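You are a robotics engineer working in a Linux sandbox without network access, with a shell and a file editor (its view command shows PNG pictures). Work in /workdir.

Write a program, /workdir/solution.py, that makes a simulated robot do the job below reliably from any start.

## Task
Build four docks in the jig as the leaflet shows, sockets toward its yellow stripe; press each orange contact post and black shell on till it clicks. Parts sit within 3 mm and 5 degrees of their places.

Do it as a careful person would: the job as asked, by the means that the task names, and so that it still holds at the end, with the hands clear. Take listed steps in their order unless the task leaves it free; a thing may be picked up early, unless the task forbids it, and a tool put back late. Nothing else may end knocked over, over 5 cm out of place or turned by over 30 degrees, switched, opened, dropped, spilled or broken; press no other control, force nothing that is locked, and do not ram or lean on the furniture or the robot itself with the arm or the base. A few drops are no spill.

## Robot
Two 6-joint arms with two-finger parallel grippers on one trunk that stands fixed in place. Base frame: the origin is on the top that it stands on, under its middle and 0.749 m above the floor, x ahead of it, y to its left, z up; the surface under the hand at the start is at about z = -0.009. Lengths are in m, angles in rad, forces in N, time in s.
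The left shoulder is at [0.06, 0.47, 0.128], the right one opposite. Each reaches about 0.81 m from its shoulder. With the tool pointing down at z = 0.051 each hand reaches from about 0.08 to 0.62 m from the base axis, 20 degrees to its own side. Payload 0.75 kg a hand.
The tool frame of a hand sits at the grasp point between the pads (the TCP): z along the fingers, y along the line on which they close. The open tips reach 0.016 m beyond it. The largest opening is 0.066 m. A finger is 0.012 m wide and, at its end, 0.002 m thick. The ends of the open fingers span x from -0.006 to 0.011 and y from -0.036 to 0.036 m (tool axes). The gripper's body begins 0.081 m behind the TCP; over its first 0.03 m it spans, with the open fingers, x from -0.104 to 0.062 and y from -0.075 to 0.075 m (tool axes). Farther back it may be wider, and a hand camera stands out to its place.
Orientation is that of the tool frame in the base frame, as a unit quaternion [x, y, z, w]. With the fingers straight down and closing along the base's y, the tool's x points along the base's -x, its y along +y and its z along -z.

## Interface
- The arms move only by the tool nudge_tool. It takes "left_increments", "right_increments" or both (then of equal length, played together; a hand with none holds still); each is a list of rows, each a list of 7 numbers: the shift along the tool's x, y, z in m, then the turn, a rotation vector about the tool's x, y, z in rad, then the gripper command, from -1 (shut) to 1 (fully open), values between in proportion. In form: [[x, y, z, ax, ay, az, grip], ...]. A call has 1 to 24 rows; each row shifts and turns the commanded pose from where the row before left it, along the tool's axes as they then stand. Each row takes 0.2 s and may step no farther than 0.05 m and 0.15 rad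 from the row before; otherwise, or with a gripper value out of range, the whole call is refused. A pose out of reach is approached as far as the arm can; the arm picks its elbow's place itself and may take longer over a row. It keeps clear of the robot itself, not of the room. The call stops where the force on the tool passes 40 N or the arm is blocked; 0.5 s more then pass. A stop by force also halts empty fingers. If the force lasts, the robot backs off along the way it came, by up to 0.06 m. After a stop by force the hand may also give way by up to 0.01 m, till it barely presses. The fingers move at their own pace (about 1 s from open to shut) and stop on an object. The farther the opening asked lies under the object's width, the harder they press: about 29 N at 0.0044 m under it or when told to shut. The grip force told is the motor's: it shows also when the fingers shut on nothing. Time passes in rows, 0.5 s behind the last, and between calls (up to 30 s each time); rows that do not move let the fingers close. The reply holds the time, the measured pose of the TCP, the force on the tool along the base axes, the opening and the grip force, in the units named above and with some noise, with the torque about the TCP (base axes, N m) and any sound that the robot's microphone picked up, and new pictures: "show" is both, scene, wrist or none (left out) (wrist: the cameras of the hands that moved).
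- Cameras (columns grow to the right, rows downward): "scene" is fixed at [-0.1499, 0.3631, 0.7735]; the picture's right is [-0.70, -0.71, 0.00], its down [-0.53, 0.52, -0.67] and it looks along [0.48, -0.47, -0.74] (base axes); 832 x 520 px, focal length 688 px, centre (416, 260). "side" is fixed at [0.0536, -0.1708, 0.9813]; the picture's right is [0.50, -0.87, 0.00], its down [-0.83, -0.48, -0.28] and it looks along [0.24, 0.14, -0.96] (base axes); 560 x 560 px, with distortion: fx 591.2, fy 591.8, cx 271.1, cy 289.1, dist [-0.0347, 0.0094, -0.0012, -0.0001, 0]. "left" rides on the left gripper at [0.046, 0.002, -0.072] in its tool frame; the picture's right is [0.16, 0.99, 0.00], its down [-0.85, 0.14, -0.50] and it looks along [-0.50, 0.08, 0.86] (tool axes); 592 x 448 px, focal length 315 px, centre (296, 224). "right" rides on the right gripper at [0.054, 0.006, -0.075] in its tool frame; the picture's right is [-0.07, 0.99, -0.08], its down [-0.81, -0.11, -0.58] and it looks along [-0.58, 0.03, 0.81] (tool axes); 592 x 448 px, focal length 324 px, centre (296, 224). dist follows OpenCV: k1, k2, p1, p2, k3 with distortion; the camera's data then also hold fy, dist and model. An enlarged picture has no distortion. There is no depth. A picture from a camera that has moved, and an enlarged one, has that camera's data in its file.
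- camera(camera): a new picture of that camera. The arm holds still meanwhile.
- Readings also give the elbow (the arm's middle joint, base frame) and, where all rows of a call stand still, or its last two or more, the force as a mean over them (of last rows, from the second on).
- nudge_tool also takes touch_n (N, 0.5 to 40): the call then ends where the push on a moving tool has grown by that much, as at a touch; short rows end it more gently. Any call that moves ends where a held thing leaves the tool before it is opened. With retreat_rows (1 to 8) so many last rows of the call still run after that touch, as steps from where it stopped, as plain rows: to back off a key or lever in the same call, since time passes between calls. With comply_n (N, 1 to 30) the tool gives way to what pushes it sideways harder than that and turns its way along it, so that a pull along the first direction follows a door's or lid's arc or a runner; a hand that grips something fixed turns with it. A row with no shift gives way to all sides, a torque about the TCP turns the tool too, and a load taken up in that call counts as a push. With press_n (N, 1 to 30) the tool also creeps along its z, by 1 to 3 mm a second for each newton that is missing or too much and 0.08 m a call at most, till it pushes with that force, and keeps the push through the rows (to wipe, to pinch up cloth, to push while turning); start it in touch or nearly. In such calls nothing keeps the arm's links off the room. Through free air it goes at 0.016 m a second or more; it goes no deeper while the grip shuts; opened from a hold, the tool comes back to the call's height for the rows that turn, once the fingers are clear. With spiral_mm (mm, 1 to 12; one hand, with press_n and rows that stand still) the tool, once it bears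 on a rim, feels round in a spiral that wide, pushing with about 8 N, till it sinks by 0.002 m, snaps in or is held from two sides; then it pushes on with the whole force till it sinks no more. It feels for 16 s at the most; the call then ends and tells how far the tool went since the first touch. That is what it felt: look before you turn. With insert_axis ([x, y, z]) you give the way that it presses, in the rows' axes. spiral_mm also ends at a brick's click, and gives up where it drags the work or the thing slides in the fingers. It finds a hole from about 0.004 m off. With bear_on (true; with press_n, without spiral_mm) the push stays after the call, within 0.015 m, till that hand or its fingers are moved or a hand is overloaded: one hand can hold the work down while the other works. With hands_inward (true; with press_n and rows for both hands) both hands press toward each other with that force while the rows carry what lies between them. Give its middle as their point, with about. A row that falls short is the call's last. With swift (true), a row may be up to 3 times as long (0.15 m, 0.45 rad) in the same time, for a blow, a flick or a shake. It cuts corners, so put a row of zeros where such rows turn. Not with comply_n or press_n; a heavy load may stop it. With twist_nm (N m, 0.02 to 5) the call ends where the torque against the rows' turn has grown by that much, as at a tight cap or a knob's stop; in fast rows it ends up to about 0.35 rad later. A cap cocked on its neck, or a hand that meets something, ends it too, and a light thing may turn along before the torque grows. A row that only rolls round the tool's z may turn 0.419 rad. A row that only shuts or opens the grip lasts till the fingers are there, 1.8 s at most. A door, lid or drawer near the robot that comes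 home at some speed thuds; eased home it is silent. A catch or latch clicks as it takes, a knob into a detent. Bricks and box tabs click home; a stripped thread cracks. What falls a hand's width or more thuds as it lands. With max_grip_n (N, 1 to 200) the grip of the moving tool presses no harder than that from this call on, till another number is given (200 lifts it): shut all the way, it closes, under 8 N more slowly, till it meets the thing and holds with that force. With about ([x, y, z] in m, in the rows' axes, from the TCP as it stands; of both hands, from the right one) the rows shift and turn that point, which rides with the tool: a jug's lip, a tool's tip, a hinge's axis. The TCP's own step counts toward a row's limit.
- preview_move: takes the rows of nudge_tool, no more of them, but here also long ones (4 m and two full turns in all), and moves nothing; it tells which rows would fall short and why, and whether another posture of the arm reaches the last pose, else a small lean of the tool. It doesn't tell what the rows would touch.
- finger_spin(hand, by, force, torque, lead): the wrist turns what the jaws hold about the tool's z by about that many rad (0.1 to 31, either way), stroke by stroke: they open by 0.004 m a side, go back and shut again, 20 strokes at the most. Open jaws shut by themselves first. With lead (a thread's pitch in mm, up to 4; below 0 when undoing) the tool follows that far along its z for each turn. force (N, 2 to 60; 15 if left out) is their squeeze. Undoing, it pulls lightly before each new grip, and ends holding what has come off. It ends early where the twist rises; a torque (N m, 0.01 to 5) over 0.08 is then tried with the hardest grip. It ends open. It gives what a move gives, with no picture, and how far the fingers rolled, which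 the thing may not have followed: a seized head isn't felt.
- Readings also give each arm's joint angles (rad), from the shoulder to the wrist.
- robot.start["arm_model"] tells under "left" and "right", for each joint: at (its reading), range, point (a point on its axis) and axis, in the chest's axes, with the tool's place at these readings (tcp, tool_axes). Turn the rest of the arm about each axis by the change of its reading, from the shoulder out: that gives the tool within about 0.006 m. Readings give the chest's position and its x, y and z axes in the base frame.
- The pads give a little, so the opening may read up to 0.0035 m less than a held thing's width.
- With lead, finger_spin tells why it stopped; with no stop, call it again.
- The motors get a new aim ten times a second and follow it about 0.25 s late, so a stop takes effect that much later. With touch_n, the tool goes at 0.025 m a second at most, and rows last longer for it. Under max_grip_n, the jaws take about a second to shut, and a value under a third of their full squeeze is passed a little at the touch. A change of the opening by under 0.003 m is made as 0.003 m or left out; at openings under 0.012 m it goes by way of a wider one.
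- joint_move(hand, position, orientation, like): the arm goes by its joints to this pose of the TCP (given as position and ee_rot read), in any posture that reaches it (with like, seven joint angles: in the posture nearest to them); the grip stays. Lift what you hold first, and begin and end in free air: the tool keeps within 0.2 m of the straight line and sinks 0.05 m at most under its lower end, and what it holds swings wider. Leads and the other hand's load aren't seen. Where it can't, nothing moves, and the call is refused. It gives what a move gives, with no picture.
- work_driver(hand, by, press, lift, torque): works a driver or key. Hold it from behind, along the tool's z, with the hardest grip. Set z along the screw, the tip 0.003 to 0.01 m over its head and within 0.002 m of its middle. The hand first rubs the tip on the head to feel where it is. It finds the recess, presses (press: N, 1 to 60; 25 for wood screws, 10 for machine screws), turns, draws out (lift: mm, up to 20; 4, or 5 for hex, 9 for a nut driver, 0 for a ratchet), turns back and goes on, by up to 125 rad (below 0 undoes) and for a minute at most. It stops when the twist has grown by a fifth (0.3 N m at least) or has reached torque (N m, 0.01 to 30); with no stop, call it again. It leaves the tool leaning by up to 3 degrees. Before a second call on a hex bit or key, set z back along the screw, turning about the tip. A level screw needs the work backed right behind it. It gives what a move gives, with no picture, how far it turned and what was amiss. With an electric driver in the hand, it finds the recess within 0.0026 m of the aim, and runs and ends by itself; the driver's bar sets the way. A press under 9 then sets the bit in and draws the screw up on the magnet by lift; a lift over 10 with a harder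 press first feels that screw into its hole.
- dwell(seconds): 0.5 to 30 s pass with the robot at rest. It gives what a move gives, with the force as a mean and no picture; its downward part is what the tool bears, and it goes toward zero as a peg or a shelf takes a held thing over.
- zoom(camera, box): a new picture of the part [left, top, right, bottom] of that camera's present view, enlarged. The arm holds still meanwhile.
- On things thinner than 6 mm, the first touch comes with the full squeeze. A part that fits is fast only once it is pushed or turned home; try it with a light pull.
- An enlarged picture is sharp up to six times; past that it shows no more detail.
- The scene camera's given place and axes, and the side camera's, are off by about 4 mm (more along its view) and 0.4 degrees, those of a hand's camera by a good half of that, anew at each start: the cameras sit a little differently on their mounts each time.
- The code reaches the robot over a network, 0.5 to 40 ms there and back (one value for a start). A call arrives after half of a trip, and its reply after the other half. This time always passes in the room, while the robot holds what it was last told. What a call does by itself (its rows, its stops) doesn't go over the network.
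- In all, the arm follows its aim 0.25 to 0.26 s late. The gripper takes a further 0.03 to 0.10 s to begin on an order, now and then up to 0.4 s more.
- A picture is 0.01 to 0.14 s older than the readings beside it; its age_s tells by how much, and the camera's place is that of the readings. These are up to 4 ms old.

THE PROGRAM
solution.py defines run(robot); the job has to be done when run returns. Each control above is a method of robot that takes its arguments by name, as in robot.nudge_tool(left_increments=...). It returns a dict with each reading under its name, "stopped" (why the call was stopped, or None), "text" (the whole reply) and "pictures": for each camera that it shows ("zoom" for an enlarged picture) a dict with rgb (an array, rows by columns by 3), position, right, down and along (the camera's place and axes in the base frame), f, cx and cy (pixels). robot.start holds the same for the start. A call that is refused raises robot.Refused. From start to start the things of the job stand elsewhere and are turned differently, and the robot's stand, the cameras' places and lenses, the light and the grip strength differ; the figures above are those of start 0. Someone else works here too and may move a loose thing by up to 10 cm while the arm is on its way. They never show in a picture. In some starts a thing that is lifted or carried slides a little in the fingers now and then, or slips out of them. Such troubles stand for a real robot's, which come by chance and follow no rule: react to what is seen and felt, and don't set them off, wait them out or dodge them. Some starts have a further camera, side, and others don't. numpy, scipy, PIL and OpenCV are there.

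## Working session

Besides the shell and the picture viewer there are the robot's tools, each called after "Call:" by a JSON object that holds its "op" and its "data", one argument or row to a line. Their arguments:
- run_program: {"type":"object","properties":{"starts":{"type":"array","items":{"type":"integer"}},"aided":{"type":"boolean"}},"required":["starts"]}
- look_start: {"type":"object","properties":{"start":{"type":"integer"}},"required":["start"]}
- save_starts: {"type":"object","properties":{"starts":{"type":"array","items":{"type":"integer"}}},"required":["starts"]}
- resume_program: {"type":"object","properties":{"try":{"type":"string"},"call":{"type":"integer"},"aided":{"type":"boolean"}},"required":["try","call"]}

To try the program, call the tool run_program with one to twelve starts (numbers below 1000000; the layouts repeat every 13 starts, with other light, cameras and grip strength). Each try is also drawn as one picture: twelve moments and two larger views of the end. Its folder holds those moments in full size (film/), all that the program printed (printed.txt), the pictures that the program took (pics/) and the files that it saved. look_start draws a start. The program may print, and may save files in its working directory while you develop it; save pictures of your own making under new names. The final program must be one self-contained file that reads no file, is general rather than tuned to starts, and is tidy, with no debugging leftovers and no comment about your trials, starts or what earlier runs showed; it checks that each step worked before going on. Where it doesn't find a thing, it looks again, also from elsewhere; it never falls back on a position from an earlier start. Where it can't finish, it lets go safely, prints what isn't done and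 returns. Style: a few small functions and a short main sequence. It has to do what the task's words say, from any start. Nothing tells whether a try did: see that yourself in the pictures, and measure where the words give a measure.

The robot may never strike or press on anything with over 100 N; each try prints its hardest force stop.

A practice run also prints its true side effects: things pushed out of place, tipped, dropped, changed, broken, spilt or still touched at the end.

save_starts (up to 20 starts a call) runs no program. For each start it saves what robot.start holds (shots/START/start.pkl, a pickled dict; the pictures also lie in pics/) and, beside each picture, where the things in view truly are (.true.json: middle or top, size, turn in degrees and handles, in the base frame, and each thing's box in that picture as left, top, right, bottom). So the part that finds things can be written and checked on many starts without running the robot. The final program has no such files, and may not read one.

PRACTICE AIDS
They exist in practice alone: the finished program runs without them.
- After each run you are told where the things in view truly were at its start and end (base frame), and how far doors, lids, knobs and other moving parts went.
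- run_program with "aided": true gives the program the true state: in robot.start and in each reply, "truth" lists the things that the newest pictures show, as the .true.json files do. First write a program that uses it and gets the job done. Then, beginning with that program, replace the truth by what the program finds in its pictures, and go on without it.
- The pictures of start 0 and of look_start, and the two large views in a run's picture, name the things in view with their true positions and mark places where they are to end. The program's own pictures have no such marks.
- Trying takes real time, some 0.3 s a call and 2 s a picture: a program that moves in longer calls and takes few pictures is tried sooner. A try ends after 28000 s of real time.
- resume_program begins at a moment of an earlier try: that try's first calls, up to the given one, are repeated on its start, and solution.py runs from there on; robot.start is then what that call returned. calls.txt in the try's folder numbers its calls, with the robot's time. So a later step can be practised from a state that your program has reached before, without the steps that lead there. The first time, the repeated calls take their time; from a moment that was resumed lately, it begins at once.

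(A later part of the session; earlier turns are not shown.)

```bash
cd /workdir && cat src/a_geom.py src/b_shapes.py src/c_view.py
```

```text
"""Builds four docks in the jig: plate, board, ring, post and shell, as on the leaflet.

Wire models of the parts are fitted to the edges in the hand cameras' pictures, and the
hands are steered by what they see. Lengths are in mm and angles in rad.
"""
import contextlib
import functools
import itertools
from dataclasses import dataclass, replace

import cv2
import numpy as np
from scipy.optimize import least_squares
from scipy.spatial import ConvexHull
from scipy.spatial.transform import Rotation

DEG = np.pi / 180
inv, norm = np.linalg.inv, np.linalg.norm

NESTS = (-105, -35, 35, 105)   # along the jig, from its middle
TRAY, TABLE = -13.7, -19.7     # heights from the jig's top
WALL = 578                     # how far along the jig an elbow may go, for the wall at the table's end


# ---------------------------------------------------------------- poses

def pose(rot, place=(0, 0, 0)):
    out = np.eye(4)
    out[:3, :3], out[:3, 3] = rot, place
    return out


def shift(x=0.0, y=0.0, z=0.0):
    return pose(np.eye(3), (x, y, z))


def turn(x=0.0, y=0.0, z=0.0):
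    return pose(cv2.Rodrigues(np.array([x, y, z], float))[0])


def moved(frame, step):
    """The frame after a shift and a turn about its own origin, both in the outer axes."""
    return pose(turn(*step[3:])[:3, :3] @ frame[:3, :3], frame[:3, 3] + step[:3])


def between(start, end):
    """The step that moved() needs to get from one frame to another."""
    spin = Rotation.from_matrix(end[:3, :3] @ start[:3, :3].T).as_rotvec()
    return np.r_[end[:3, 3] - start[:3, 3], spin]


def apply(frame, points):
    return np.asarray(points) @ frame[:3, :3].T + frame[:3, 3]


def unit(vectors):
    return vectors / (norm(vectors, axis=-1, keepdims=True) + 1e-12)


def yaw_of(frame):
    return np.arctan2(frame[1, 0], frame[0, 0])


def tilt_of(frame):
    return np.arccos(np.clip(frame[2, 2], -1, 1))


def flattened(frame):
    """The frame tipped onto its nearest face."""
    up = frame[:3, abs(frame[2, :3]).argmax()]
    return moved(frame, np.r_[0, 0, 0, unit(np.cross(up * up[2], (0, 0, 1))) * np.arccos(min(1, abs(up[2])))])


def lengths(way):
    """How far along a way each of its points lies."""
    return np.r_[0, norm(np.diff(way, axis=0), axis=1).cumsum()]


def along(rows, known, wanted):
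    return np.transpose([np.interp(wanted, known, column) for column in np.transpose(rows)])


def frame_from(axes, place):
    """A pose from the robot's figures: three axes, and a place in m."""
    return pose(Rotation.from_matrix(np.transpose(axes)).as_matrix(), np.array(place) * 1e3)


# ---------------------------------------------------------------- wire models

def outline(half_x, half_y, z, radius=0.0, x=0.0, y=0.0, slope=0.0):
    """The corners of a rectangle with rounded corners, anticlockwise."""
    arc = np.linspace(0, np.pi / 2, 4 if radius else 1)
    signs = [(1, 1), (-1, 1), (-1, -1), (1, -1)]
    points = np.concatenate([np.c_[x + sx * (half_x - radius) + radius * np.cos(arc + k * np.pi / 2),
                                   y + sy * (half_y - radius) + radius * np.sin(arc + k * np.pi / 2)]
                             for k, (sx, sy) in enumerate(signs)])
    return np.c_[points, z + slope * points[:, 1]]


def circle(radius, z, x=0.0, y=0.0):
    arc = np.linspace(0, 2 * np.pi, 24 if radius > 5 else 16, endpoint=False)
    return np.c_[x + radius * np.cos(arc), y + radius * np.sin(arc), np.full_like(arc, z)]


def box(half_x, half_y, low, high, radius=0.0, x=0.0, y=0.0):
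    return [outline(half_x, half_y, z, radius, x, y) for z in (low, high)]


def edges_of(loops):
    """Each edge of a stack of loops: its two ends and the normals of the faces beside it."""
    caps = [unit(np.cross(loop, np.roll(loop, -1, 0)).sum(0)) * np.ones_like(loop) for loop in loops[[0, -1]]]
    onward = np.roll(loops, -1, 1)
    if len(loops) == 1:
        return np.stack([loops[0], onward[0], *caps], 1)
    sides = unit(np.cross(onward[1:] - loops[:-1], loops[1:] - onward[:-1]))
    faces = np.concatenate([[-caps[0]], sides, [caps[1]]])
    level = np.stack([loops, onward, faces[:-1], faces[1:]], 2)
    upright = np.stack([loops[:-1], loops[1:], np.roll(sides, 1, 1), sides], 2)
    return np.concatenate([level, upright]).reshape(-1, 4, 3)


class Shape:
    """Convex solids (stacks of loops) and marks (single loops), sampled along their edges."""

    def __init__(self, pieces, scale=1.0, step=1.0, creases=True):
        self.pieces = pieces = [np.array(piece) * scale for piece in pieces]
        self.corners = np.concatenate([piece.reshape(-1, 3) for piece in pieces])
        self.middle = (self.corners.min(0) + self.corners.max(0)) / 2
        self.radius = norm(self.corners - self.middle, axis=1).max()
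        self.solids = [np.unique(ConvexHull(piece.reshape(-1, 3)).equations.round(5), axis=0)
                       for piece in pieces if len(piece) > 1]
        edges = np.concatenate([edges_of(piece) for piece in pieces])
        length = norm(edges[:, 1] - edges[:, 0], axis=1) / step / scale
        counts = np.maximum(1, length.round().astype(int))
        shares = np.concatenate([(np.arange(count) + 0.5) / count for count in counts])[:, None]
        first, second, *self.faces = np.repeat(edges, counts, 0).transpose(1, 0, 2)
        self.points, self.ways = first + shares * (second - first), unit(second - first)
        self.weights = np.repeat(length / counts, counts)
        marked = (self.faces[0] == self.faces[1]).all(1)
        self.sharp = marked | (((self.faces[0] * self.faces[1]).sum(1) < 0.6) & creases)
        self.raised = self.points + 1.6 * marked[:, None] * self.faces[0]   # marks may lie a little under the surface

    def hides(self, eye, points, margin):
        """Which of the points the shape, grown by the margin, hides from the eye."""
        hidden = np.zeros(len(points), bool)
        for planes in self.solids:
            near, far = (place @ planes[:, :3].T + planes[:, 3] - margin for place in (eye, points))
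            share = near / (near - far + 1e-12)
            enters = np.where(near > 0, np.where(far >= 0, 2, share), 0).max(1)
            hidden |= enters < np.where((near <= 0) & (far > 0), share, 1).min(1)
        return hidden

    def showing(self, eye):
        """The samples that show as edges from the eye."""
        one, other = ((unit(eye - self.points) * face).sum(1) for face in self.faces)
        chosen = np.flatnonzero(((one > 0) != (other > 0)) | (self.sharp & (np.minimum(one, other) > 0.15)))
        return chosen[~self.hides(eye, self.raised[chosen], -0.03)]

    def distance(self, points):
        """About how far each of the points lies outside the shape."""
        return np.min([(points @ planes[:, :3].T + planes[:, 3]).max(-1) for planes in self.solids], 0)


def finger_shape(width):
    """The fingers in the hand's frame: origin between their tips, z toward the wrist, y across."""
    return Shape([[outline(4.98, 0.84, 0, 0, 0, side * (width / 2 + 0.77)),
                   outline(15.8, 7.63, 39.24, 0, 3.02, side * (width / 2 + 11.33))] for side in (1, -1)], creases=False)


def body_shape(width):
    """The rest of the hand, with its camera, in the same frame."""
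    roots = [[outline(half, 9, z, 0, 2, side * (width / 2 + out)) for half, z, out in ((16, 39, 11), (29, 65, 15), (24, 95, 13))]
             for side in (1, -1)]
    return Shape([*roots, box(21, 76, 95, 120), box(38, 38, 120, 240), box(12, 14, 86, 130, 0, -49), box(50, 30, 117, 175, 0, 67)], step=5)


def jig_shape(scale):
    lugs = [box(2.59, 5.01, 0, 2.23, 0, nest + x, y) for nest in NESTS for x in (-23.83, 23.83) for y in (-20.38, 20.38)]
    lugs += [box(11.17, 2.61, 0, 2.23, 0, nest, y) for nest in NESTS for y in (-34.33, 34.33)]
    return Shape([box(145.6, 48.37, -11.6, 0, 0, 0, 1.57), [outline(141.6, 5.22, 0.05, 0, 0, 44.68)], *lugs], scale, 2.0)


def tray_shape(scale):
    """What stands out from the tray: its rim and the stands on which the parts come."""
    rim = [piece for side in (1, -1) for piece in (box(341, 1.7, TRAY, TRAY + 3.5, 0, 0, 71.4 + side * 126),
                                                   box(1.7, 126, TRAY, TRAY + 3.5, 0, side * 339, 71.4))]
    stands = [piece for k in range(4) for piece in ([circle(6.55, z, 44.3 * k - 151.2, 87) for z in (TRAY, TRAY + 4)],
                                                    box(7.5, 5.6, TRAY, TRAY + 4.7, 0, 42.6 * k + 24.2, 87),
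                                                    box(13, 20, TRAY, TRAY + 6, 0, 68.4 * k - 101.4, 153))]
    return Shape(rim + stands, scale, 2.0)


def leaflet_shape(scale):
    """The room behind the tray in which the leaflet leans."""
    return Shape([[outline(300, 100, TABLE, 0, 0, 305), outline(300, 25, 310, 0, 0, 380)]], scale, 30)


def robot_shape(arms):
    """The pole and the arms' feet, in the base frame."""
    pole = [[circle(radius, z) for z in (-20, top)] for radius, top in ((58, 45), (38, 110), (22, 600))]
    feet = [piece for x, y, _ in (arm.chain.points[1] for arm in arms)
            for piece in (box(104, 104, -20, 15, 0, x, y), [circle(88, z, x, y) for z in (0, 90)])]
    return Shape(pole + feet, step=10)


def plate_shape(scale):
    pegs = [[circle(2.08, 2.5, 0, 10.55), circle(2.08, 16.5, 0, 10.55), circle(0.94, 18.8, 0, 10.55)],
            [circle(1.73, 2.5, 8.6, -22.38), circle(1.73, 9.15, 8.6, -22.38), circle(0.94, 12.05, 8.6, -22.38)]]
    pairs = [piece for side in (1, -1) for piece in (box(0.95, 18.8, 2.5, 8.2, 0, side * 16.96),
                                                     box(11.27, 1.77, 2.5, 4.63, 0, 0, side * 20.05),
                                                     box(2.8, 0.37, 2.5, 6.6, 0, -9.5, side * 28.25))]
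    return Shape([box(20.5, 31, 0, 2.5, 4.6), [outline(9.47, 2.57, 2.55, 0, 2.86, 25.68)], *pegs, *pairs], scale)


def board_shape(scale):
    marks = [outline(5.0, 3.08, 9.8, 0, 0, -8.41), circle(2.78, 1.45, 0, 10.52), circle(2.47, 1.45, 8.61, -22.32)]
    marks += [circle(0.97, 1.45, x, y) for x, y in ((11.94, 23.26), (-11.94, 23.26), (-11.94, -23.26), (11.94, -16.03))]
    return Shape([box(14.11, 26, 0, 1.4), box(7.53, 5.64, 1.4, 9.77, 0, 0, -8.41), box(3.61, 2.84, 1.4, 4.08, 0, 0, 24.86),
                  box(2.83, 2.38, 1.4, 2.36, 0, -2.88, -20.31), *[[mark] for mark in marks]], scale, 0.8)


def ring_shape(scale):
    return Shape([[circle(9.05, 0), circle(9.05, 7.6)], [circle(2.64, 7.65)], [circle(2.64, -0.05)[::-1]]], scale, 0.6)


def post_shape(scale):
    body = [outline(6.6 - bevel, 4.23 - bevel, z, 0.71 - bevel) for bevel, z in ((0.5, 7.02), (0, 7.52), (0, 25.31), (0.5, 25.81))]
    pins = [[circle(0.71, z, x) for z in (25.81, 31.74)] for x in (-3.02, 3.02)]
    return Shape([body, box(4.6, 2.66, 0, 7.02), *pins], scale, 0.5)


def shell_shape(scale):
    walls = [outline(20.7, 31.1, 0, 4.25), outline(20.71, 31.11, 3.63, 4.25),
             outline(15.42, 28.35, 34.81, 4.69, slope=0.162), outline(14.59, 27.48, 36.73, 3.78, slope=0.162)]
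    marks = [outline(12.97, 25.84, 36.73, 2.15, slope=0.162), outline(5.05, 2.03, 35.35, 0, 0, -8.53, 0.162),
             outline(7.13, 9.64, 35.35, 1.5, 1.9, 12.22, 0.162)]
    return Shape([walls, *[[mark] for mark in marks]], scale)


# ---------------------------------------------------------------- pictures

class View:
    """A picture, the pose of the camera that took it, and the things known to be in its way."""

    def __init__(self, picture, camera, cover):
        self.rgb, self.camera, self.cover = picture["rgb"], camera, cover
        self.focal, self.centre = picture["f"], np.array([picture["cx"], picture["cy"]]) - 0.5
        self.size = np.array(self.rgb.shape[1::-1])
        self.tones = cv2.GaussianBlur(np.float32(255 * (self.rgb / 255) ** 0.7), (0, 0), 0.7)
        self.grain = max(1.0, 2.5 * np.median(norm(np.diff(self.tones[::4], axis=1), axis=2)) / 1.73)

    def pixels(self, points):
        local = apply(inv(self.camera), points)
        return local[..., :2] / np.maximum(local[..., 2:], 1) * self.focal + self.centre

    def on_level(self, pixel, height):
        ray = self.camera[:3, :3] @ np.r_[pixel - self.centre, self.focal]
        return self.camera[:3, 3] + ray * (height - self.camera[2, 3]) / ray[2]

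    def per_mm(self, point):
        return self.focal / max(apply(inv(self.camera), point)[2], 30)

    def edges(self, shape, frame, cover):
        """The shape's edge samples that are in sight: places, pixels, normals and lengths."""
        eye = self.camera[:3, 3]
        chosen = shape.showing(apply(inv(frame), eye))
        points = apply(frame, shape.points[chosen])
        pixels = self.pixels(points)
        seen = ((pixels > 3) & (pixels < self.size - 4)).all(1)
        for other, place in [*self.cover, *cover]:
            seen &= ~other.hides(apply(inv(place), eye), apply(inv(place), points + 2 * unit(eye - points)), 0.4)
        ways = (self.pixels(points + 0.1 * shape.ways[chosen] @ frame[:3, :3].T) - pixels)[seen] / 0.1
        weights = shape.weights[chosen][seen] * norm(ways, axis=1) / self.per_mm(apply(frame, shape.middle))
        return points[seen], pixels[seen], unit(ways[:, ::-1]) * (1, -1), weights

    def steps(self, pixels, normals, reach):
        """The strongest steps in tone along each normal: their offsets and how much each counts."""
        offsets = np.arange(-reach - 1.5, reach + 1.6, 0.5)
        lines = np.float32(pixels[:, None] + offsets[:, None] * normals[:, None])
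        aside = np.float32(normals[:, None, ::-1] * (1, -1))
        tones = sum(cv2.remap(self.tones, lines + by * aside, None, cv2.INTER_CUBIC, borderMode=cv2.BORDER_REPLICATE)
                    for by in (-1.5, 0, 1.5)) / 3
        slope = norm(tones[:, 2:] - tones[:, :-2], axis=2) / 1.73
        before, here, after = slope[:, :-2], slope[:, 1:-1], slope[:, 2:]
        shading = cv2.erode(slope, np.ones((1, 15)))[:, 1:-1]
        strength = np.where((here > before) & (here >= after), here - shading, 0)
        offsets = offsets[2:-2] + np.clip((before - after) / np.minimum(before - 2 * here + after, -1e-6), -1, 1) / 4
        best = np.argsort(-strength, 1)[:, :4]
        offsets, strength = (np.take_along_axis(values, best, 1) for values in (offsets, strength))
        clear = strength ** 3 / (strength ** 3 + self.grain ** 3)
        return offsets, clear * np.sqrt(strength / (strength[:, :1] + 1e-6))

    def fit(self, shape, guess, reach, doubt, cover=(), pivot=None):
        """The pose near the guess at which the shape's edges lie on the picture's, and the share that do.

        Edges are sought within reach (mm). The doubt says how far the guess may be shifted and turned
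        in the pivot's frame; without a pivot, that is a level frame at the shape's middle. Edges behind
        the cover count half.
        """
        frame = pivot = shift(*apply(guess, shape.middle)) if pivot is None else pivot
        own, axes = inv(pivot) @ guess, np.kron(np.eye(2), pivot[:3, :3]) / doubt
        prior = axes @ axes.T
        per_mm = self.per_mm(apply(guess, shape.middle))
        finest = max(3.0, 0.4 * per_mm)
        for radius in np.geomspace(max(reach * per_mm, finest), finest, 4):
            points, pixels, normals, weights = self.edges(shape, frame @ own, cover)
            if len(points) < 15:
                return guess, 0.5
            offsets, counts = self.steps(pixels, normals, radius)
            local = apply(inv(self.camera), points)
            pull = np.c_[normals, -(normals * local[:, :2]).sum(1) / local[:, 2]] * self.focal / local[:, 2:]
            pull = pull @ self.camera[:3, :3].T
            rates, step, back = np.c_[pull, np.cross(points - frame[:3, 3], pull)], np.zeros(6), between(frame, pivot)
            for spread in np.geomspace(radius / 2, radius / 5, 6):
                likely = counts * np.exp(-0.5 * ((offsets - (rates @ step)[:, None]) / spread) ** 2)
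                weighted = rates.T * weights / (likely.sum(1) + 0.25) / (2 * spread) ** 2
                step = np.linalg.solve((weighted * likely.sum(1)) @ rates + prior,
                                       weighted @ (likely * offsets).sum(1) + prior @ back)
            frame = moved(frame, step)
        near = counts * (abs(offsets - (rates @ step)[:, None]) < 0.5 * finest)
        whole = max(weights.sum(), self.edges(shape, frame @ own, ())[3].sum()) if cover else weights.sum()
        return frame @ own, 0.5 + (np.minimum(1, 1.5 * near.max(1)) - 0.5) @ weights / whole

    def search(self, shape, guesses, reach, cover=()):
        """The guesses, each slid level by up to reach (mm) to where it matches best, the best first."""
        per_mm = self.per_mm(apply(guesses[0], shape.middle))
        cell = max(1.0, per_mm * min(0.6, shape.radius / 35))
        small = cv2.resize(self.tones, None, fx=1 / cell, fy=1 / cell, interpolation=cv2.INTER_AREA)
        slope = (cv2.Sobel(small, -1, 1, 0) + 1j * cv2.Sobel(small, -1, 0, 1)) / 8
        field = (slope ** 2).mean(2) / ((abs(slope) ** 2).mean(2) + (1.5 * self.grain) ** 2)
        span = int(reach * per_mm / cell) + 1
        field = np.pad(cv2.GaussianBlur(np.dstack([field.real, field.imag]), (0, 0), 0.8), ((span,) * 2, (span,) * 2, (0, 0)))
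        windows = np.lib.stride_tricks.sliding_window_view(field, (2 * span + 1,) * 2, (0, 1))
        found = []
        for guess in guesses:
            _, pixels, normals, weights = (values[::2] for values in self.edges(shape, guess, cover))
            columns, rows = np.minimum((pixels + 0.5) / cell, np.array(small.shape[1::-1]) - 1).astype(int).T
            wanted = np.c_[normals[:, 0] ** 2 - normals[:, 1] ** 2, 2 * normals.prod(1)] * weights[:, None]
            match = np.tensordot(np.float32(wanted), windows[rows, columns], 2) / (weights.sum() + 10)
            best = np.array(np.unravel_index(match.argmax(), match.shape))[::-1]
            middle = apply(guess, shape.middle)
            slide = self.on_level(self.pixels(middle) + (best - span) * cell, middle[2]) - middle
            found.append((-match.max(), len(found), shift(*slide) @ guess))
        return [frame for _, _, frame in sorted(found)]

    def find(self, shape, guesses, reach, doubt, cover=(), tries=3):
        """The best fit that starts from any of the guesses, or beside the best; the first one wins a tie."""
        def best_from(starts, reach):
            return best_of(self.fit(shape, start, reach, doubt, cover) for start in starts)
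        found, score = best_from(self.search(shape, guesses, reach, cover)[:tries], 1.5)
        if score < 0.45:
            return found, score
        farther, down = 0.035 * (apply(found, shape.middle) - self.camera[:3, 3]), self.camera[:3, 1]
        hops = [shift(*farther * far + down * low) @ found for far in (0, -1, 1) for low in (0, -1, 1)]
        kept, hopped = best_from(guesses[:1], 0.7), best_from(hops[:1 if shape.radius > 100 else 9], 0.7)
        return hopped if hopped[1] > kept[1] + 0.02 else kept

    def shows(self, places):
        """Whether each of the places is in the picture's upper part and clear of the fingers."""
        clear = np.zeros(self.size[::-1], np.uint8)
        clear[1:self.size[1] * 5 // 9, 1:-1] = 1
        fingers, hand = self.cover[0]
        for finger in fingers.pieces:
            blot(clear, self.pixels(apply(hand, finger.reshape(-1, 3))), 10)
        columns, rows = np.moveaxis(np.clip(self.pixels(places), 0, self.size - 1).astype(int), -1, 0)
        return clear[rows, columns] > 0

    def colours(self, places):
        return np.float32(cv2.remap(self.rgb, np.float32(self.pixels(places)), None, cv2.INTER_LINEAR))


def best_of(fits):
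    return max(fits, key=lambda fitted: fitted[1])


def blot(mask, corners, margin):
    """Clears a mask within these corners and a margin around them."""
    hull = cv2.convexHull(np.int32(corners + 0.5))
    cv2.polylines(cv2.fillConvexPoly(mask, hull, 0), [hull], True, 0, 2 * margin)


def coloured(rgb, colour):
    """Where a picture has this colour; its values are shares of the tray's grey."""
    red, green, blue = np.moveaxis(rgb, -1, 0)
    return {"yellow": (np.minimum(red, green) > 1.35 * blue) & (green > 0.68 * red) & (red > 0.85 * green) & (red > 0.7),
            "green": (green > 1.3 * red) & (green > 1.2 * blue) & (green > 0.4),
            "orange": (red > 1.55 * green) & (red > 1.55 * blue) & (red > 0.6),
            "black": rgb.max(-1) < 0.55}[colour]


def level_grid(low, high, height):
    """Places on a level, a millimetre apart, as rows along x."""
    x, y = np.meshgrid(np.arange(low[0], high[0]), np.arange(low[1], high[1]))
    return np.dstack([x, y, np.full(x.shape, float(height))])
```

```bash
cd /workdir && cat src/d_arm.py src/e_calib.py
```

```text
# ---------------------------------------------------------------- arms

TIPS = pose(np.diag([-1, 1, -1]), (4.48, 0, 15.24))   # the hand's frame in the robot's tool frame
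JOINTS = [0, 1, 3, 4, 5, 6]                           # the readings that are real joints
STIFFNESS = np.array([43, 265, 200, 10, 37, 10])      # of each joint, in N m per rad
RELEASE = 6                                           # how far the fingers open to let a part go
JOINT_SETS = sorted((np.flatnonzero(used) for used in itertools.product((0, 1), repeat=6) if any(used)),
                    key=lambda used: np.array([5, 4, 5, 1, 1, 1])[used].sum())   # the finest movers first


class Trouble(Exception):
    """A step did not go as planned."""


def angle_about(axis, start, end):
    return np.arctan2(np.linalg.det([axis, start, end]), start @ end - (start @ axis) * (end @ axis))


class Chain:
    """The links and joints of an arm as the robot describes them, in the base frame."""

    def __init__(self, model, chest):
        self.at, self.limits, points, axes = (np.array(model[key])[JOINTS] for key in ("at", "range", "point", "axis"))
        self.points, self.axes = (points + chest) * 1e3, unit(axes)
        self.home = frame_from(model["tool_axes"], np.add(model["tcp"], chest)) @ TIPS

    def links(self, angles):
        frames = [np.eye(4)]
        for axis, point, change in zip(self.axes, self.points, angles - self.at):
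            rot = cv2.Rodrigues(axis * change)[0]
            frames.append(frames[-1] @ pose(rot, point - rot @ point))
        return frames

    def hand(self, angles):
        return self.links(angles)[-1] @ self.home

    def levers(self, angles):
        """How fast each joint lifts the hand's weight, in m per rad."""
        frames = self.links(angles)
        weight = apply(frames[-1] @ self.home, (20, 0, 135))
        return np.array([np.linalg.det([(frame[:3, :3] @ axis)[:2], (weight - apply(frame, point))[:2]])
                         for frame, axis, point in zip(frames, self.axes, self.points)]) / 1e3

    def angles(self, hand):
        """The elbow-up joint angles for a pose of the hand, or None if it is too far."""
        def spun(joint, change):
            return cv2.Rodrigues(self.axes[joint] * change)[0]
        motion, axes = hand @ inv(self.home), self.axes
        upper, lower = self.points[2] - self.points[1], self.points[4] - self.points[2]
        wrist = apply(motion, self.points[4]) - self.points[1]
        bend = (wrist @ wrist - upper @ upper - lower @ lower) / (2 * norm(upper) * norm(lower))
        if abs(bend) > 1:
            return None
        waist = angle_about(axes[0], upper + lower, wrist)
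        elbow = np.arccos(bend) - angle_about(axes[2], upper, lower)
        shoulder = angle_about(axes[1], upper + spun(2, elbow) @ lower, spun(0, -waist) @ wrist)
        rest = (spun(0, waist) @ spun(1, shoulder) @ spun(2, elbow)).T @ motion[:3, :3]
        pitch = np.arccos(np.clip(axes[3] @ rest @ axes[5], -1, 1)) - self.at[4]
        roll = angle_about(axes[3], spun(4, pitch) @ axes[5], rest @ axes[5])
        twist = angle_about(axes[5], axes[4], (spun(3, roll) @ spun(4, pitch)).T @ rest @ axes[4])
        return (self.at + (waist, shoulder, elbow, roll, pitch, twist) + np.pi) % (2 * np.pi) - np.pi


class Arm:
    """An arm with its camera. Once it is calibrated, its poses are in the jig's frame."""

    def __init__(self, robot, name):
        self.robot, self.name, self.side = robot, name, 1 if name == "left" else -1
        self.chain = Chain(robot.start["arm_model"][name], (0, 0, robot.start["chest position"][2]))
        self.lens = robot.start["pictures"][name]
        self.mount = inv(self.chain.home) @ frame_from([self.lens[key] for key in ("right", "down", "along")],
                                                       self.lens["position"])
        self.base, self.offsets, self.sag = np.eye(4), np.zeros(6), np.zeros(6)
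        self.trim = np.eye(4)                                      # a correction that holds near the present pose
        self.grey = np.full(3, 90.0)                               # the tray's colour in this camera
        self.lag = np.array([0, 28, 0, 0, 0, 0]) / 1e3            # the middle of each joint's dead band
        self.friction = np.array([2.7, 20, 7.5, 3, 4.5, 3]) / 1e3  # and half its width
        self.opening, self.aim, self.clicked = 66.0, None, False
        self.read(robot.start)

    def ask(self, control, **details):
        try:
            return getattr(self.robot, control)(**details)
        except self.robot.Refused as refusal:
            raise Trouble(f"the robot refused: {refusal}") from refusal

    def read(self, reply):
        """Takes in the readings; the tool's position is read more finely than the joints."""
        self.reply, self.width = reply, reply[self.name + "_width"] * 1e3
        angles = np.array(reply[self.name + "_joint angles"])[JOINTS]
        place, *nudged = ((self.chain.hand(angles + step) @ inv(TIPS))[:3, 3] for step in np.eye(7, 6, -1) / 1e3)
        rates, miss = nudged - place, np.array(reply[self.name + "_position"]) * 1e3 - place
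        self.angles = angles + rates @ np.linalg.solve(rates.T @ rates + 0.02 * np.eye(3), miss) / 1e3
        self.clicked |= any(sound in str(reply.get("heard")) for sound in ("snap", "click"))

    @property
    def hand(self):
        return self.hand_at(self.angles)

    @property
    def holding(self):
        return self.opening == 0 and self.width > 4

    def bend(self, angles):
        return self.offsets + self.sag * self.chain.levers(angles)

    def hand_at(self, angles):
        return self.trim @ self.base @ self.chain.hand(angles + self.bend(angles))

    def angles_for(self, hand, margin=0.0):
        """The joint readings at which the hand truly has this pose, or None if it is out of reach."""
        angles = self.chain.angles(inv(self.trim @ self.base) @ hand)
        if angles is None:
            return None
        angles = angles - self.bend(angles - self.offsets)
        elbow = self.chain.points[1] + 300 * np.sin(angles[1]) * np.array([np.cos(angles[0]), -self.side * np.sin(angles[0]), 0])
        room = np.r_[angles - self.chain.limits[:, 0] - 0.04, self.chain.limits[:, 1] - angles - 0.04,
                     angles[2] - 0.19, angles[4] - 0.34, (WALL - apply(self.base, elbow)[0]) / 150]
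        return angles if room.min() > margin else None

    def reaches(self, *hands):
        return all(self.angles_for(hand, 0.08) is not None for hand in hands)

    def eased(self, hand, point=None):
        """The pose, leaning about its tips or another point as far as the arm's reach needs."""
        point = hand[:3, 3] if point is None else point
        across = unit(np.cross(point - apply(self.base, self.chain.points[1]), (0, 0, 1)))
        for lean in sorted(range(-40, 60, 4), key=abs):
            leaning = shift(*point) @ turn(*across * lean * DEG) @ shift(*-point) @ hand
            if self.reaches(leaning):
                return leaning
        raise Trouble(f"a place is out of the {self.name} arm's reach")

    def jump(self, hand):
        """Goes through free air to a pose in the base frame, which also makes the motors' aim known."""
        tool, aim = hand @ inv(TIPS), self.chain.angles(hand)
        self.read(self.ask("joint_move", hand=self.name, position=(tool[:3, 3] / 1e3).tolist(),
                           orientation=Rotation.from_matrix(tool[:3, :3]).as_quat().tolist(), like=np.insert(aim, 2, 0).tolist()))
        self.aim = aim

    def play(self, aims, **details):
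        """Gives the motors these aims, in rows that are short enough."""
        aims = [row for last, aim in zip([self.aim, *aims], aims)
                for row in np.linspace(last, aim, 2 + int(abs(aim - last) @ (13, 13, 11, 7, 7, 7)))[1:]]
        tools = [self.chain.hand(aim) @ inv(TIPS) for aim in (self.aim, *aims)]
        steps = [between(np.eye(4), inv(last) @ tool) for last, tool in zip(tools, tools[1:])]
        rows = [np.r_[step[:3] / 1e3, step[3:], self.opening / 33 - 1].tolist() for step in steps]
        for first in range(0, len(rows), 24):
            self.read(self.ask("nudge_tool", **{self.name + "_increments": rows[first:first + 24]}, **details))
            if self.reply["stopped"] or "out of reach" in self.reply["text"]:
                self.aim = self.angles
                raise Trouble(f"the {self.name} arm stopped: {self.reply['stopped'] or 'out of reach'}")
        self.aim = aims[-1]

    def grip(self, opening, force=200):
        self.opening = opening
        self.play([self.aim] * 4, max_grip_n=force)

    def aim_for(self, angles, ways):
        """The aim that brings the joints to these angles when they come moving these ways."""
        droop = np.array([0, 0.075, 0, 0, 0, 0]) * self.chain.levers(angles)
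        return angles + self.lag + droop + ways * self.friction

    def follow(self, path, learn=True):
        """Leads the joints along a path against their friction, and learns from where they end."""
        start, steps = self.angles, np.diff([self.angles, *path], axis=0)
        ways = np.clip(steps / 1e-4, -1, 1)
        aims = [self.aim_for(start, 0.7 * ways[0]), *map(self.aim_for, path, ways)]
        self.play([*aims[len(path) == 1:], aims[-1]])
        if learn:
            miss = np.clip(path[-1] - self.angles, -0.008, 0.008) * abs(ways[-1])
            stuck = (abs(self.angles - start) < 7e-4) & (miss * ways[-1] > 0)
            miss += 2e-3 * ways[-1] * stuck
            self.lag += 0.3 * miss
            self.friction += 0.06 * miss * ways[-1]

    def trace(self, way, goal, pace, learn=True):
        """Leads the tips along a way to a pose, at pace mm a row and slower at both ends."""
        start, end = self.angles, self.angles_for(goal)
        if end is None:
            raise Trouble(f"a pose is out of the {self.name} arm's reach")
        gone = lengths(way)
        shares = (1 - np.cos(np.linspace(0, np.pi, int(1.6 * max(gone[-1] / pace, abs(end - start).sum() / 0.1)) + 3)[1:-1])) / 2
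        path = []
        for share, place in zip(shares, along(way, gone, shares * gone[-1])):
            hand = pose(self.hand_at(start + share * (end - start))[:3, :3], place)
            angles = self.angles_for(hand, -0.03)
            path.append(self.angles_for(self.eased(hand)) if angles is None else angles)
        self.follow([*path, end], learn)

    def go(self, goal, pace=30.0, learn=True):
        self.trace(np.array([self.hand[:3, 3], goal[:3, 3]]), goal, pace, learn)

    def lift(self, height):
        self.go(self.eased(shift(z=height - self.hand[2, 3]) @ self.hand), pace=4)

    def withdraw(self):
        """Frees the fingers and lifts them clear."""
        self.grip(min(66, max(self.opening, self.width + RELEASE * self.holding)))
        self.lift(max(60, self.hand[2, 3] + 10))
        self.jump(self.chain.hand(self.angles))

    def rates(self, point):
        """How each joint moves a frame that rides with the hand."""
        return np.transpose([between(self.hand @ point, self.hand_at(self.angles + step) @ point) * 1e3
                             for step in np.eye(6) / 1e3])

    def settle(self, goal, slack, point=np.eye(4)):
        """Nudges as few and as fine joints as will do, till a frame in the hand is within slack of its goal."""
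        misses = []
        for leeway in np.linspace(1, 1.6, 14):
            miss = between(self.hand @ point, goal @ point) / slack
            misses.append(miss)
            if abs(miss).max() < leeway or (len(misses) > 4 and np.max(misses[-5:], 0)[2] < -1):
                break
            rates, step = self.rates(point) / np.array(slack)[:, None], np.zeros(6)
            for joints in JOINT_SETS:
                change = np.linalg.lstsq(rates[:, joints], miss)[0]
                if abs(rates[:, joints] @ change - miss).max() < 0.8:
                    break
            step[joints] = change
            self.follow([self.angles + step * min(1, 0.04 / abs(step).max())])

    def push(self, force):
        """Bears straight down with about so many N from where the hand is; 0 lets the arm go slack."""
        levers = -self.rates(np.eye(4))[2] / 1e3
        aim = self.aim_for(self.angles, np.clip(force * levers, -1, 1)) + force * levers / STIFFNESS
        self.play([*np.linspace(self.aim, aim, 4)[1:], aim])

    def view_of(self, picture):
        return View(picture, self.hand @ self.mount, [(finger_shape(self.width + 2.5), self.hand)])

    def look(self, points=None, margin=0.0):
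        """A new picture, enlarged on these points and so many mm around them."""
        if points is None:
            return self.view_of(self.ask("camera", camera=self.name)["pictures"][self.name])
        whole = self.view_of(self.lens)
        pixels, rim = whole.pixels(points), margin * whole.per_mm(np.mean(points, 0))
        low, high = np.clip([pixels.min(0) - rim, pixels.max(0) + rim], 0, whole.size)
        half = whole.size * max(1 / 6, *((high - low) / whole.size)) / 2
        middle = np.clip((low + high) / 2, half, whole.size - half)
        frame = np.r_[middle - half, middle + half].round().astype(int).tolist()
        return self.view_of(self.ask("zoom", camera=self.name, box=frame)["pictures"]["zoom"])

    def facing(self, target, distance, yaw=0.0, tilt=(0.0, 0.0)):
        """The pose that has a place in the clear part of the picture."""
        sight = apply(self.mount, distance * np.array([0, -np.sin(23 * DEG), np.cos(23 * DEG)]))
        return self.eased(shift(*target) @ turn(*tilt) @ turn(z=np.pi / 2 + yaw) @ shift(*-sight), np.array(target))

    def rest(self):
        """The pose, in the base frame, in which the hand is out of the way."""
        return shift(260, self.side * 430, 190)


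# ---------------------------------------------------------------- calibration

JIG_VIEWS = [(260, 0, 0, 0), (220, 0, 18, 0), (240, 30, -10, 18), (180, 0, -15, 0), (240, -30, 8, 0),
             (320, 0, 5, 25), (170, 25, 10, 25), (190, -15, 0, -12)]   # distance, then yaw and two tilts in degrees


def jig_by_stripe(view):
    """A first guess of the jig's pose from its long yellow stripe, if the whole of it shows."""
    places = level_grid((50, -350), (520, 350), 5)
    rgb, seen = view.colours(places), view.shows(places)
    yellow = cv2.morphologyEx(np.uint8(coloured(rgb / 90, "yellow") & (rgb[..., 1] > 1.6 * rgb[..., 2]) & seen),
                              cv2.MORPH_CLOSE, np.ones((3, 3)))
    inside = cv2.erode(np.uint8(seen), np.ones((5, 5))) > 0
    count, labels = cv2.connectedComponents(yellow)
    for label in range(1, count):
        points = places[labels == label]
        middle, spread = points.mean(0), points - points.mean(0)
        if len(points) > 1200 and inside[labels == label].all() and 220 < np.ptp(points[:, 1]) < 360:
            slope = spread[:, 0] @ spread[:, 1] / (spread[:, 1] @ spread[:, 1])
            return shift(*middle) @ turn(z=-np.pi / 2 - np.arctan(slope)) @ shift(y=-44.6)
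    return None


def find_jig(arm):
    """Sweeps the camera over the table till it sees the jig; gives the jig's pose in the camera's frame."""
    jig = jig_shape(1.0)
    for ahead, yaw in itertools.product((230, 160, 300), (0, 15 * DEG, -15 * DEG)):
        arm.go(shift(ahead, arm.side * 110, 270) @ turn(x=-arm.side * 12 * DEG) @ turn(z=yaw))
        view = arm.look()
        guess = jig_by_stripe(view)
        if guess is not None:
            stripe = guess @ shift(y=44.6)
            guesses = [shift(*(stripe - view.camera)[:3, 3] * farther) @ stripe @ turn(x, y) @ shift(y=-44.6)
                       for farther in np.arange(-0.12, 0.13, 0.02) for x in (-0.07, 0, 0.07) for y in (-0.07, 0, 0.07)]
            found, score = best_of(view.fit(jig, start, 6, (20, 20, 20, 0.2, 0.2, 0.2)) for start in view.search(jig, guesses, 15)[:3])
            if score > 0.5:
                return inv(view.camera) @ found
    raise Trouble("the jig was not found")


def solve_arms(sightings):
    """Fits the kit's scale, and each arm's place and joint errors, to its sightings of the jig."""
    def misses(values):
        out = [[(values[0] - 1) / 0.04]]
        for (arm, seen), own in zip(sightings.items(), values[1:].reshape(-1, 15)):
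            arm.base, arm.offsets, arm.sag = turn(z=own[3]) @ shift(*own[:3] * 100), np.r_[0, own[4:9]], own[9:]
            out += [own[4:9] / 0.05, own[9:] / 0.03]
            for angles, jig in seen:
                out.append(between(np.eye(4), arm.hand_at(angles) @ arm.mount @ pose(jig[:3, :3], jig[:3, 3] * values[0]))
                           / (0.4, 0.4, 0.4, 0.005, 0.002, 0.002))
        return np.concatenate(out)
    first = np.r_[1, np.tile(np.r_[-2.5, 0, 0, np.pi / 2, np.zeros(11)], len(sightings))]
    best = least_squares(misses, least_squares(misses, first, ftol=1e-3).x, loss="soft_l1", ftol=1e-4).x
    misses(best)
    return best[0]


def sight_jig(arm):
    """Looks at the jig, and at the fingers, from many sides; gives the joint angles and the jig's pose each time."""
    jig, given, mounts = find_jig(arm), arm.mount, []
    seen = [(arm.angles, jig)]
    for distance, yaw, pitch, roll in JIG_VIEWS:
        scale = solve_arms({arm: seen})
        arm.go(arm.facing((-arm.side * 40, 0, 0), distance, arm.side * yaw * DEG, (pitch * DEG, -arm.side * roll * DEG)))
        view = arm.look()
        jig, score = view.find(jig_shape(scale), [turn(z=by * DEG) for by in (0, -1, 1, -2, 2)], 20, (10, 10, 10, 0.1, 0.1, 0.1), tries=1)
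        jig, score = view.fit(jig_shape(scale), jig, 4, (10, 10, 10, 0.1, 0.1, 0.1))
        if score > 0.5:
            jig = inv(view.camera) @ jig
            seen.append((arm.angles, pose(jig[:3, :3], jig[:3, 3] / scale)))
        fingers, view.cover = finger_shape(arm.width), []
        guesses = [view.camera @ shift(z=farther) @ inv(given) for farther in (0, -3, 3, -6, 6)]
        hand, _ = view.find(fingers, guesses, 7, (3, 3, 3, 0.003, 0.003, 0.003))
        mounts.append(between(given, inv(hand) @ view.camera))
        arm.mount = moved(given, np.median(mounts, 0))
    arm.go(arm.base @ arm.rest())
    return seen


def calibrate(arms):
    """Ties both arms to the jig's frame; gives the scale of the kit."""
    for arm in arms:
        arm.jump(arm.rest())
    scale = solve_arms({arm: sight_jig(arm) for arm in arms})
    for arm in arms:
        arm.read(arm.reply)
    return scale
```

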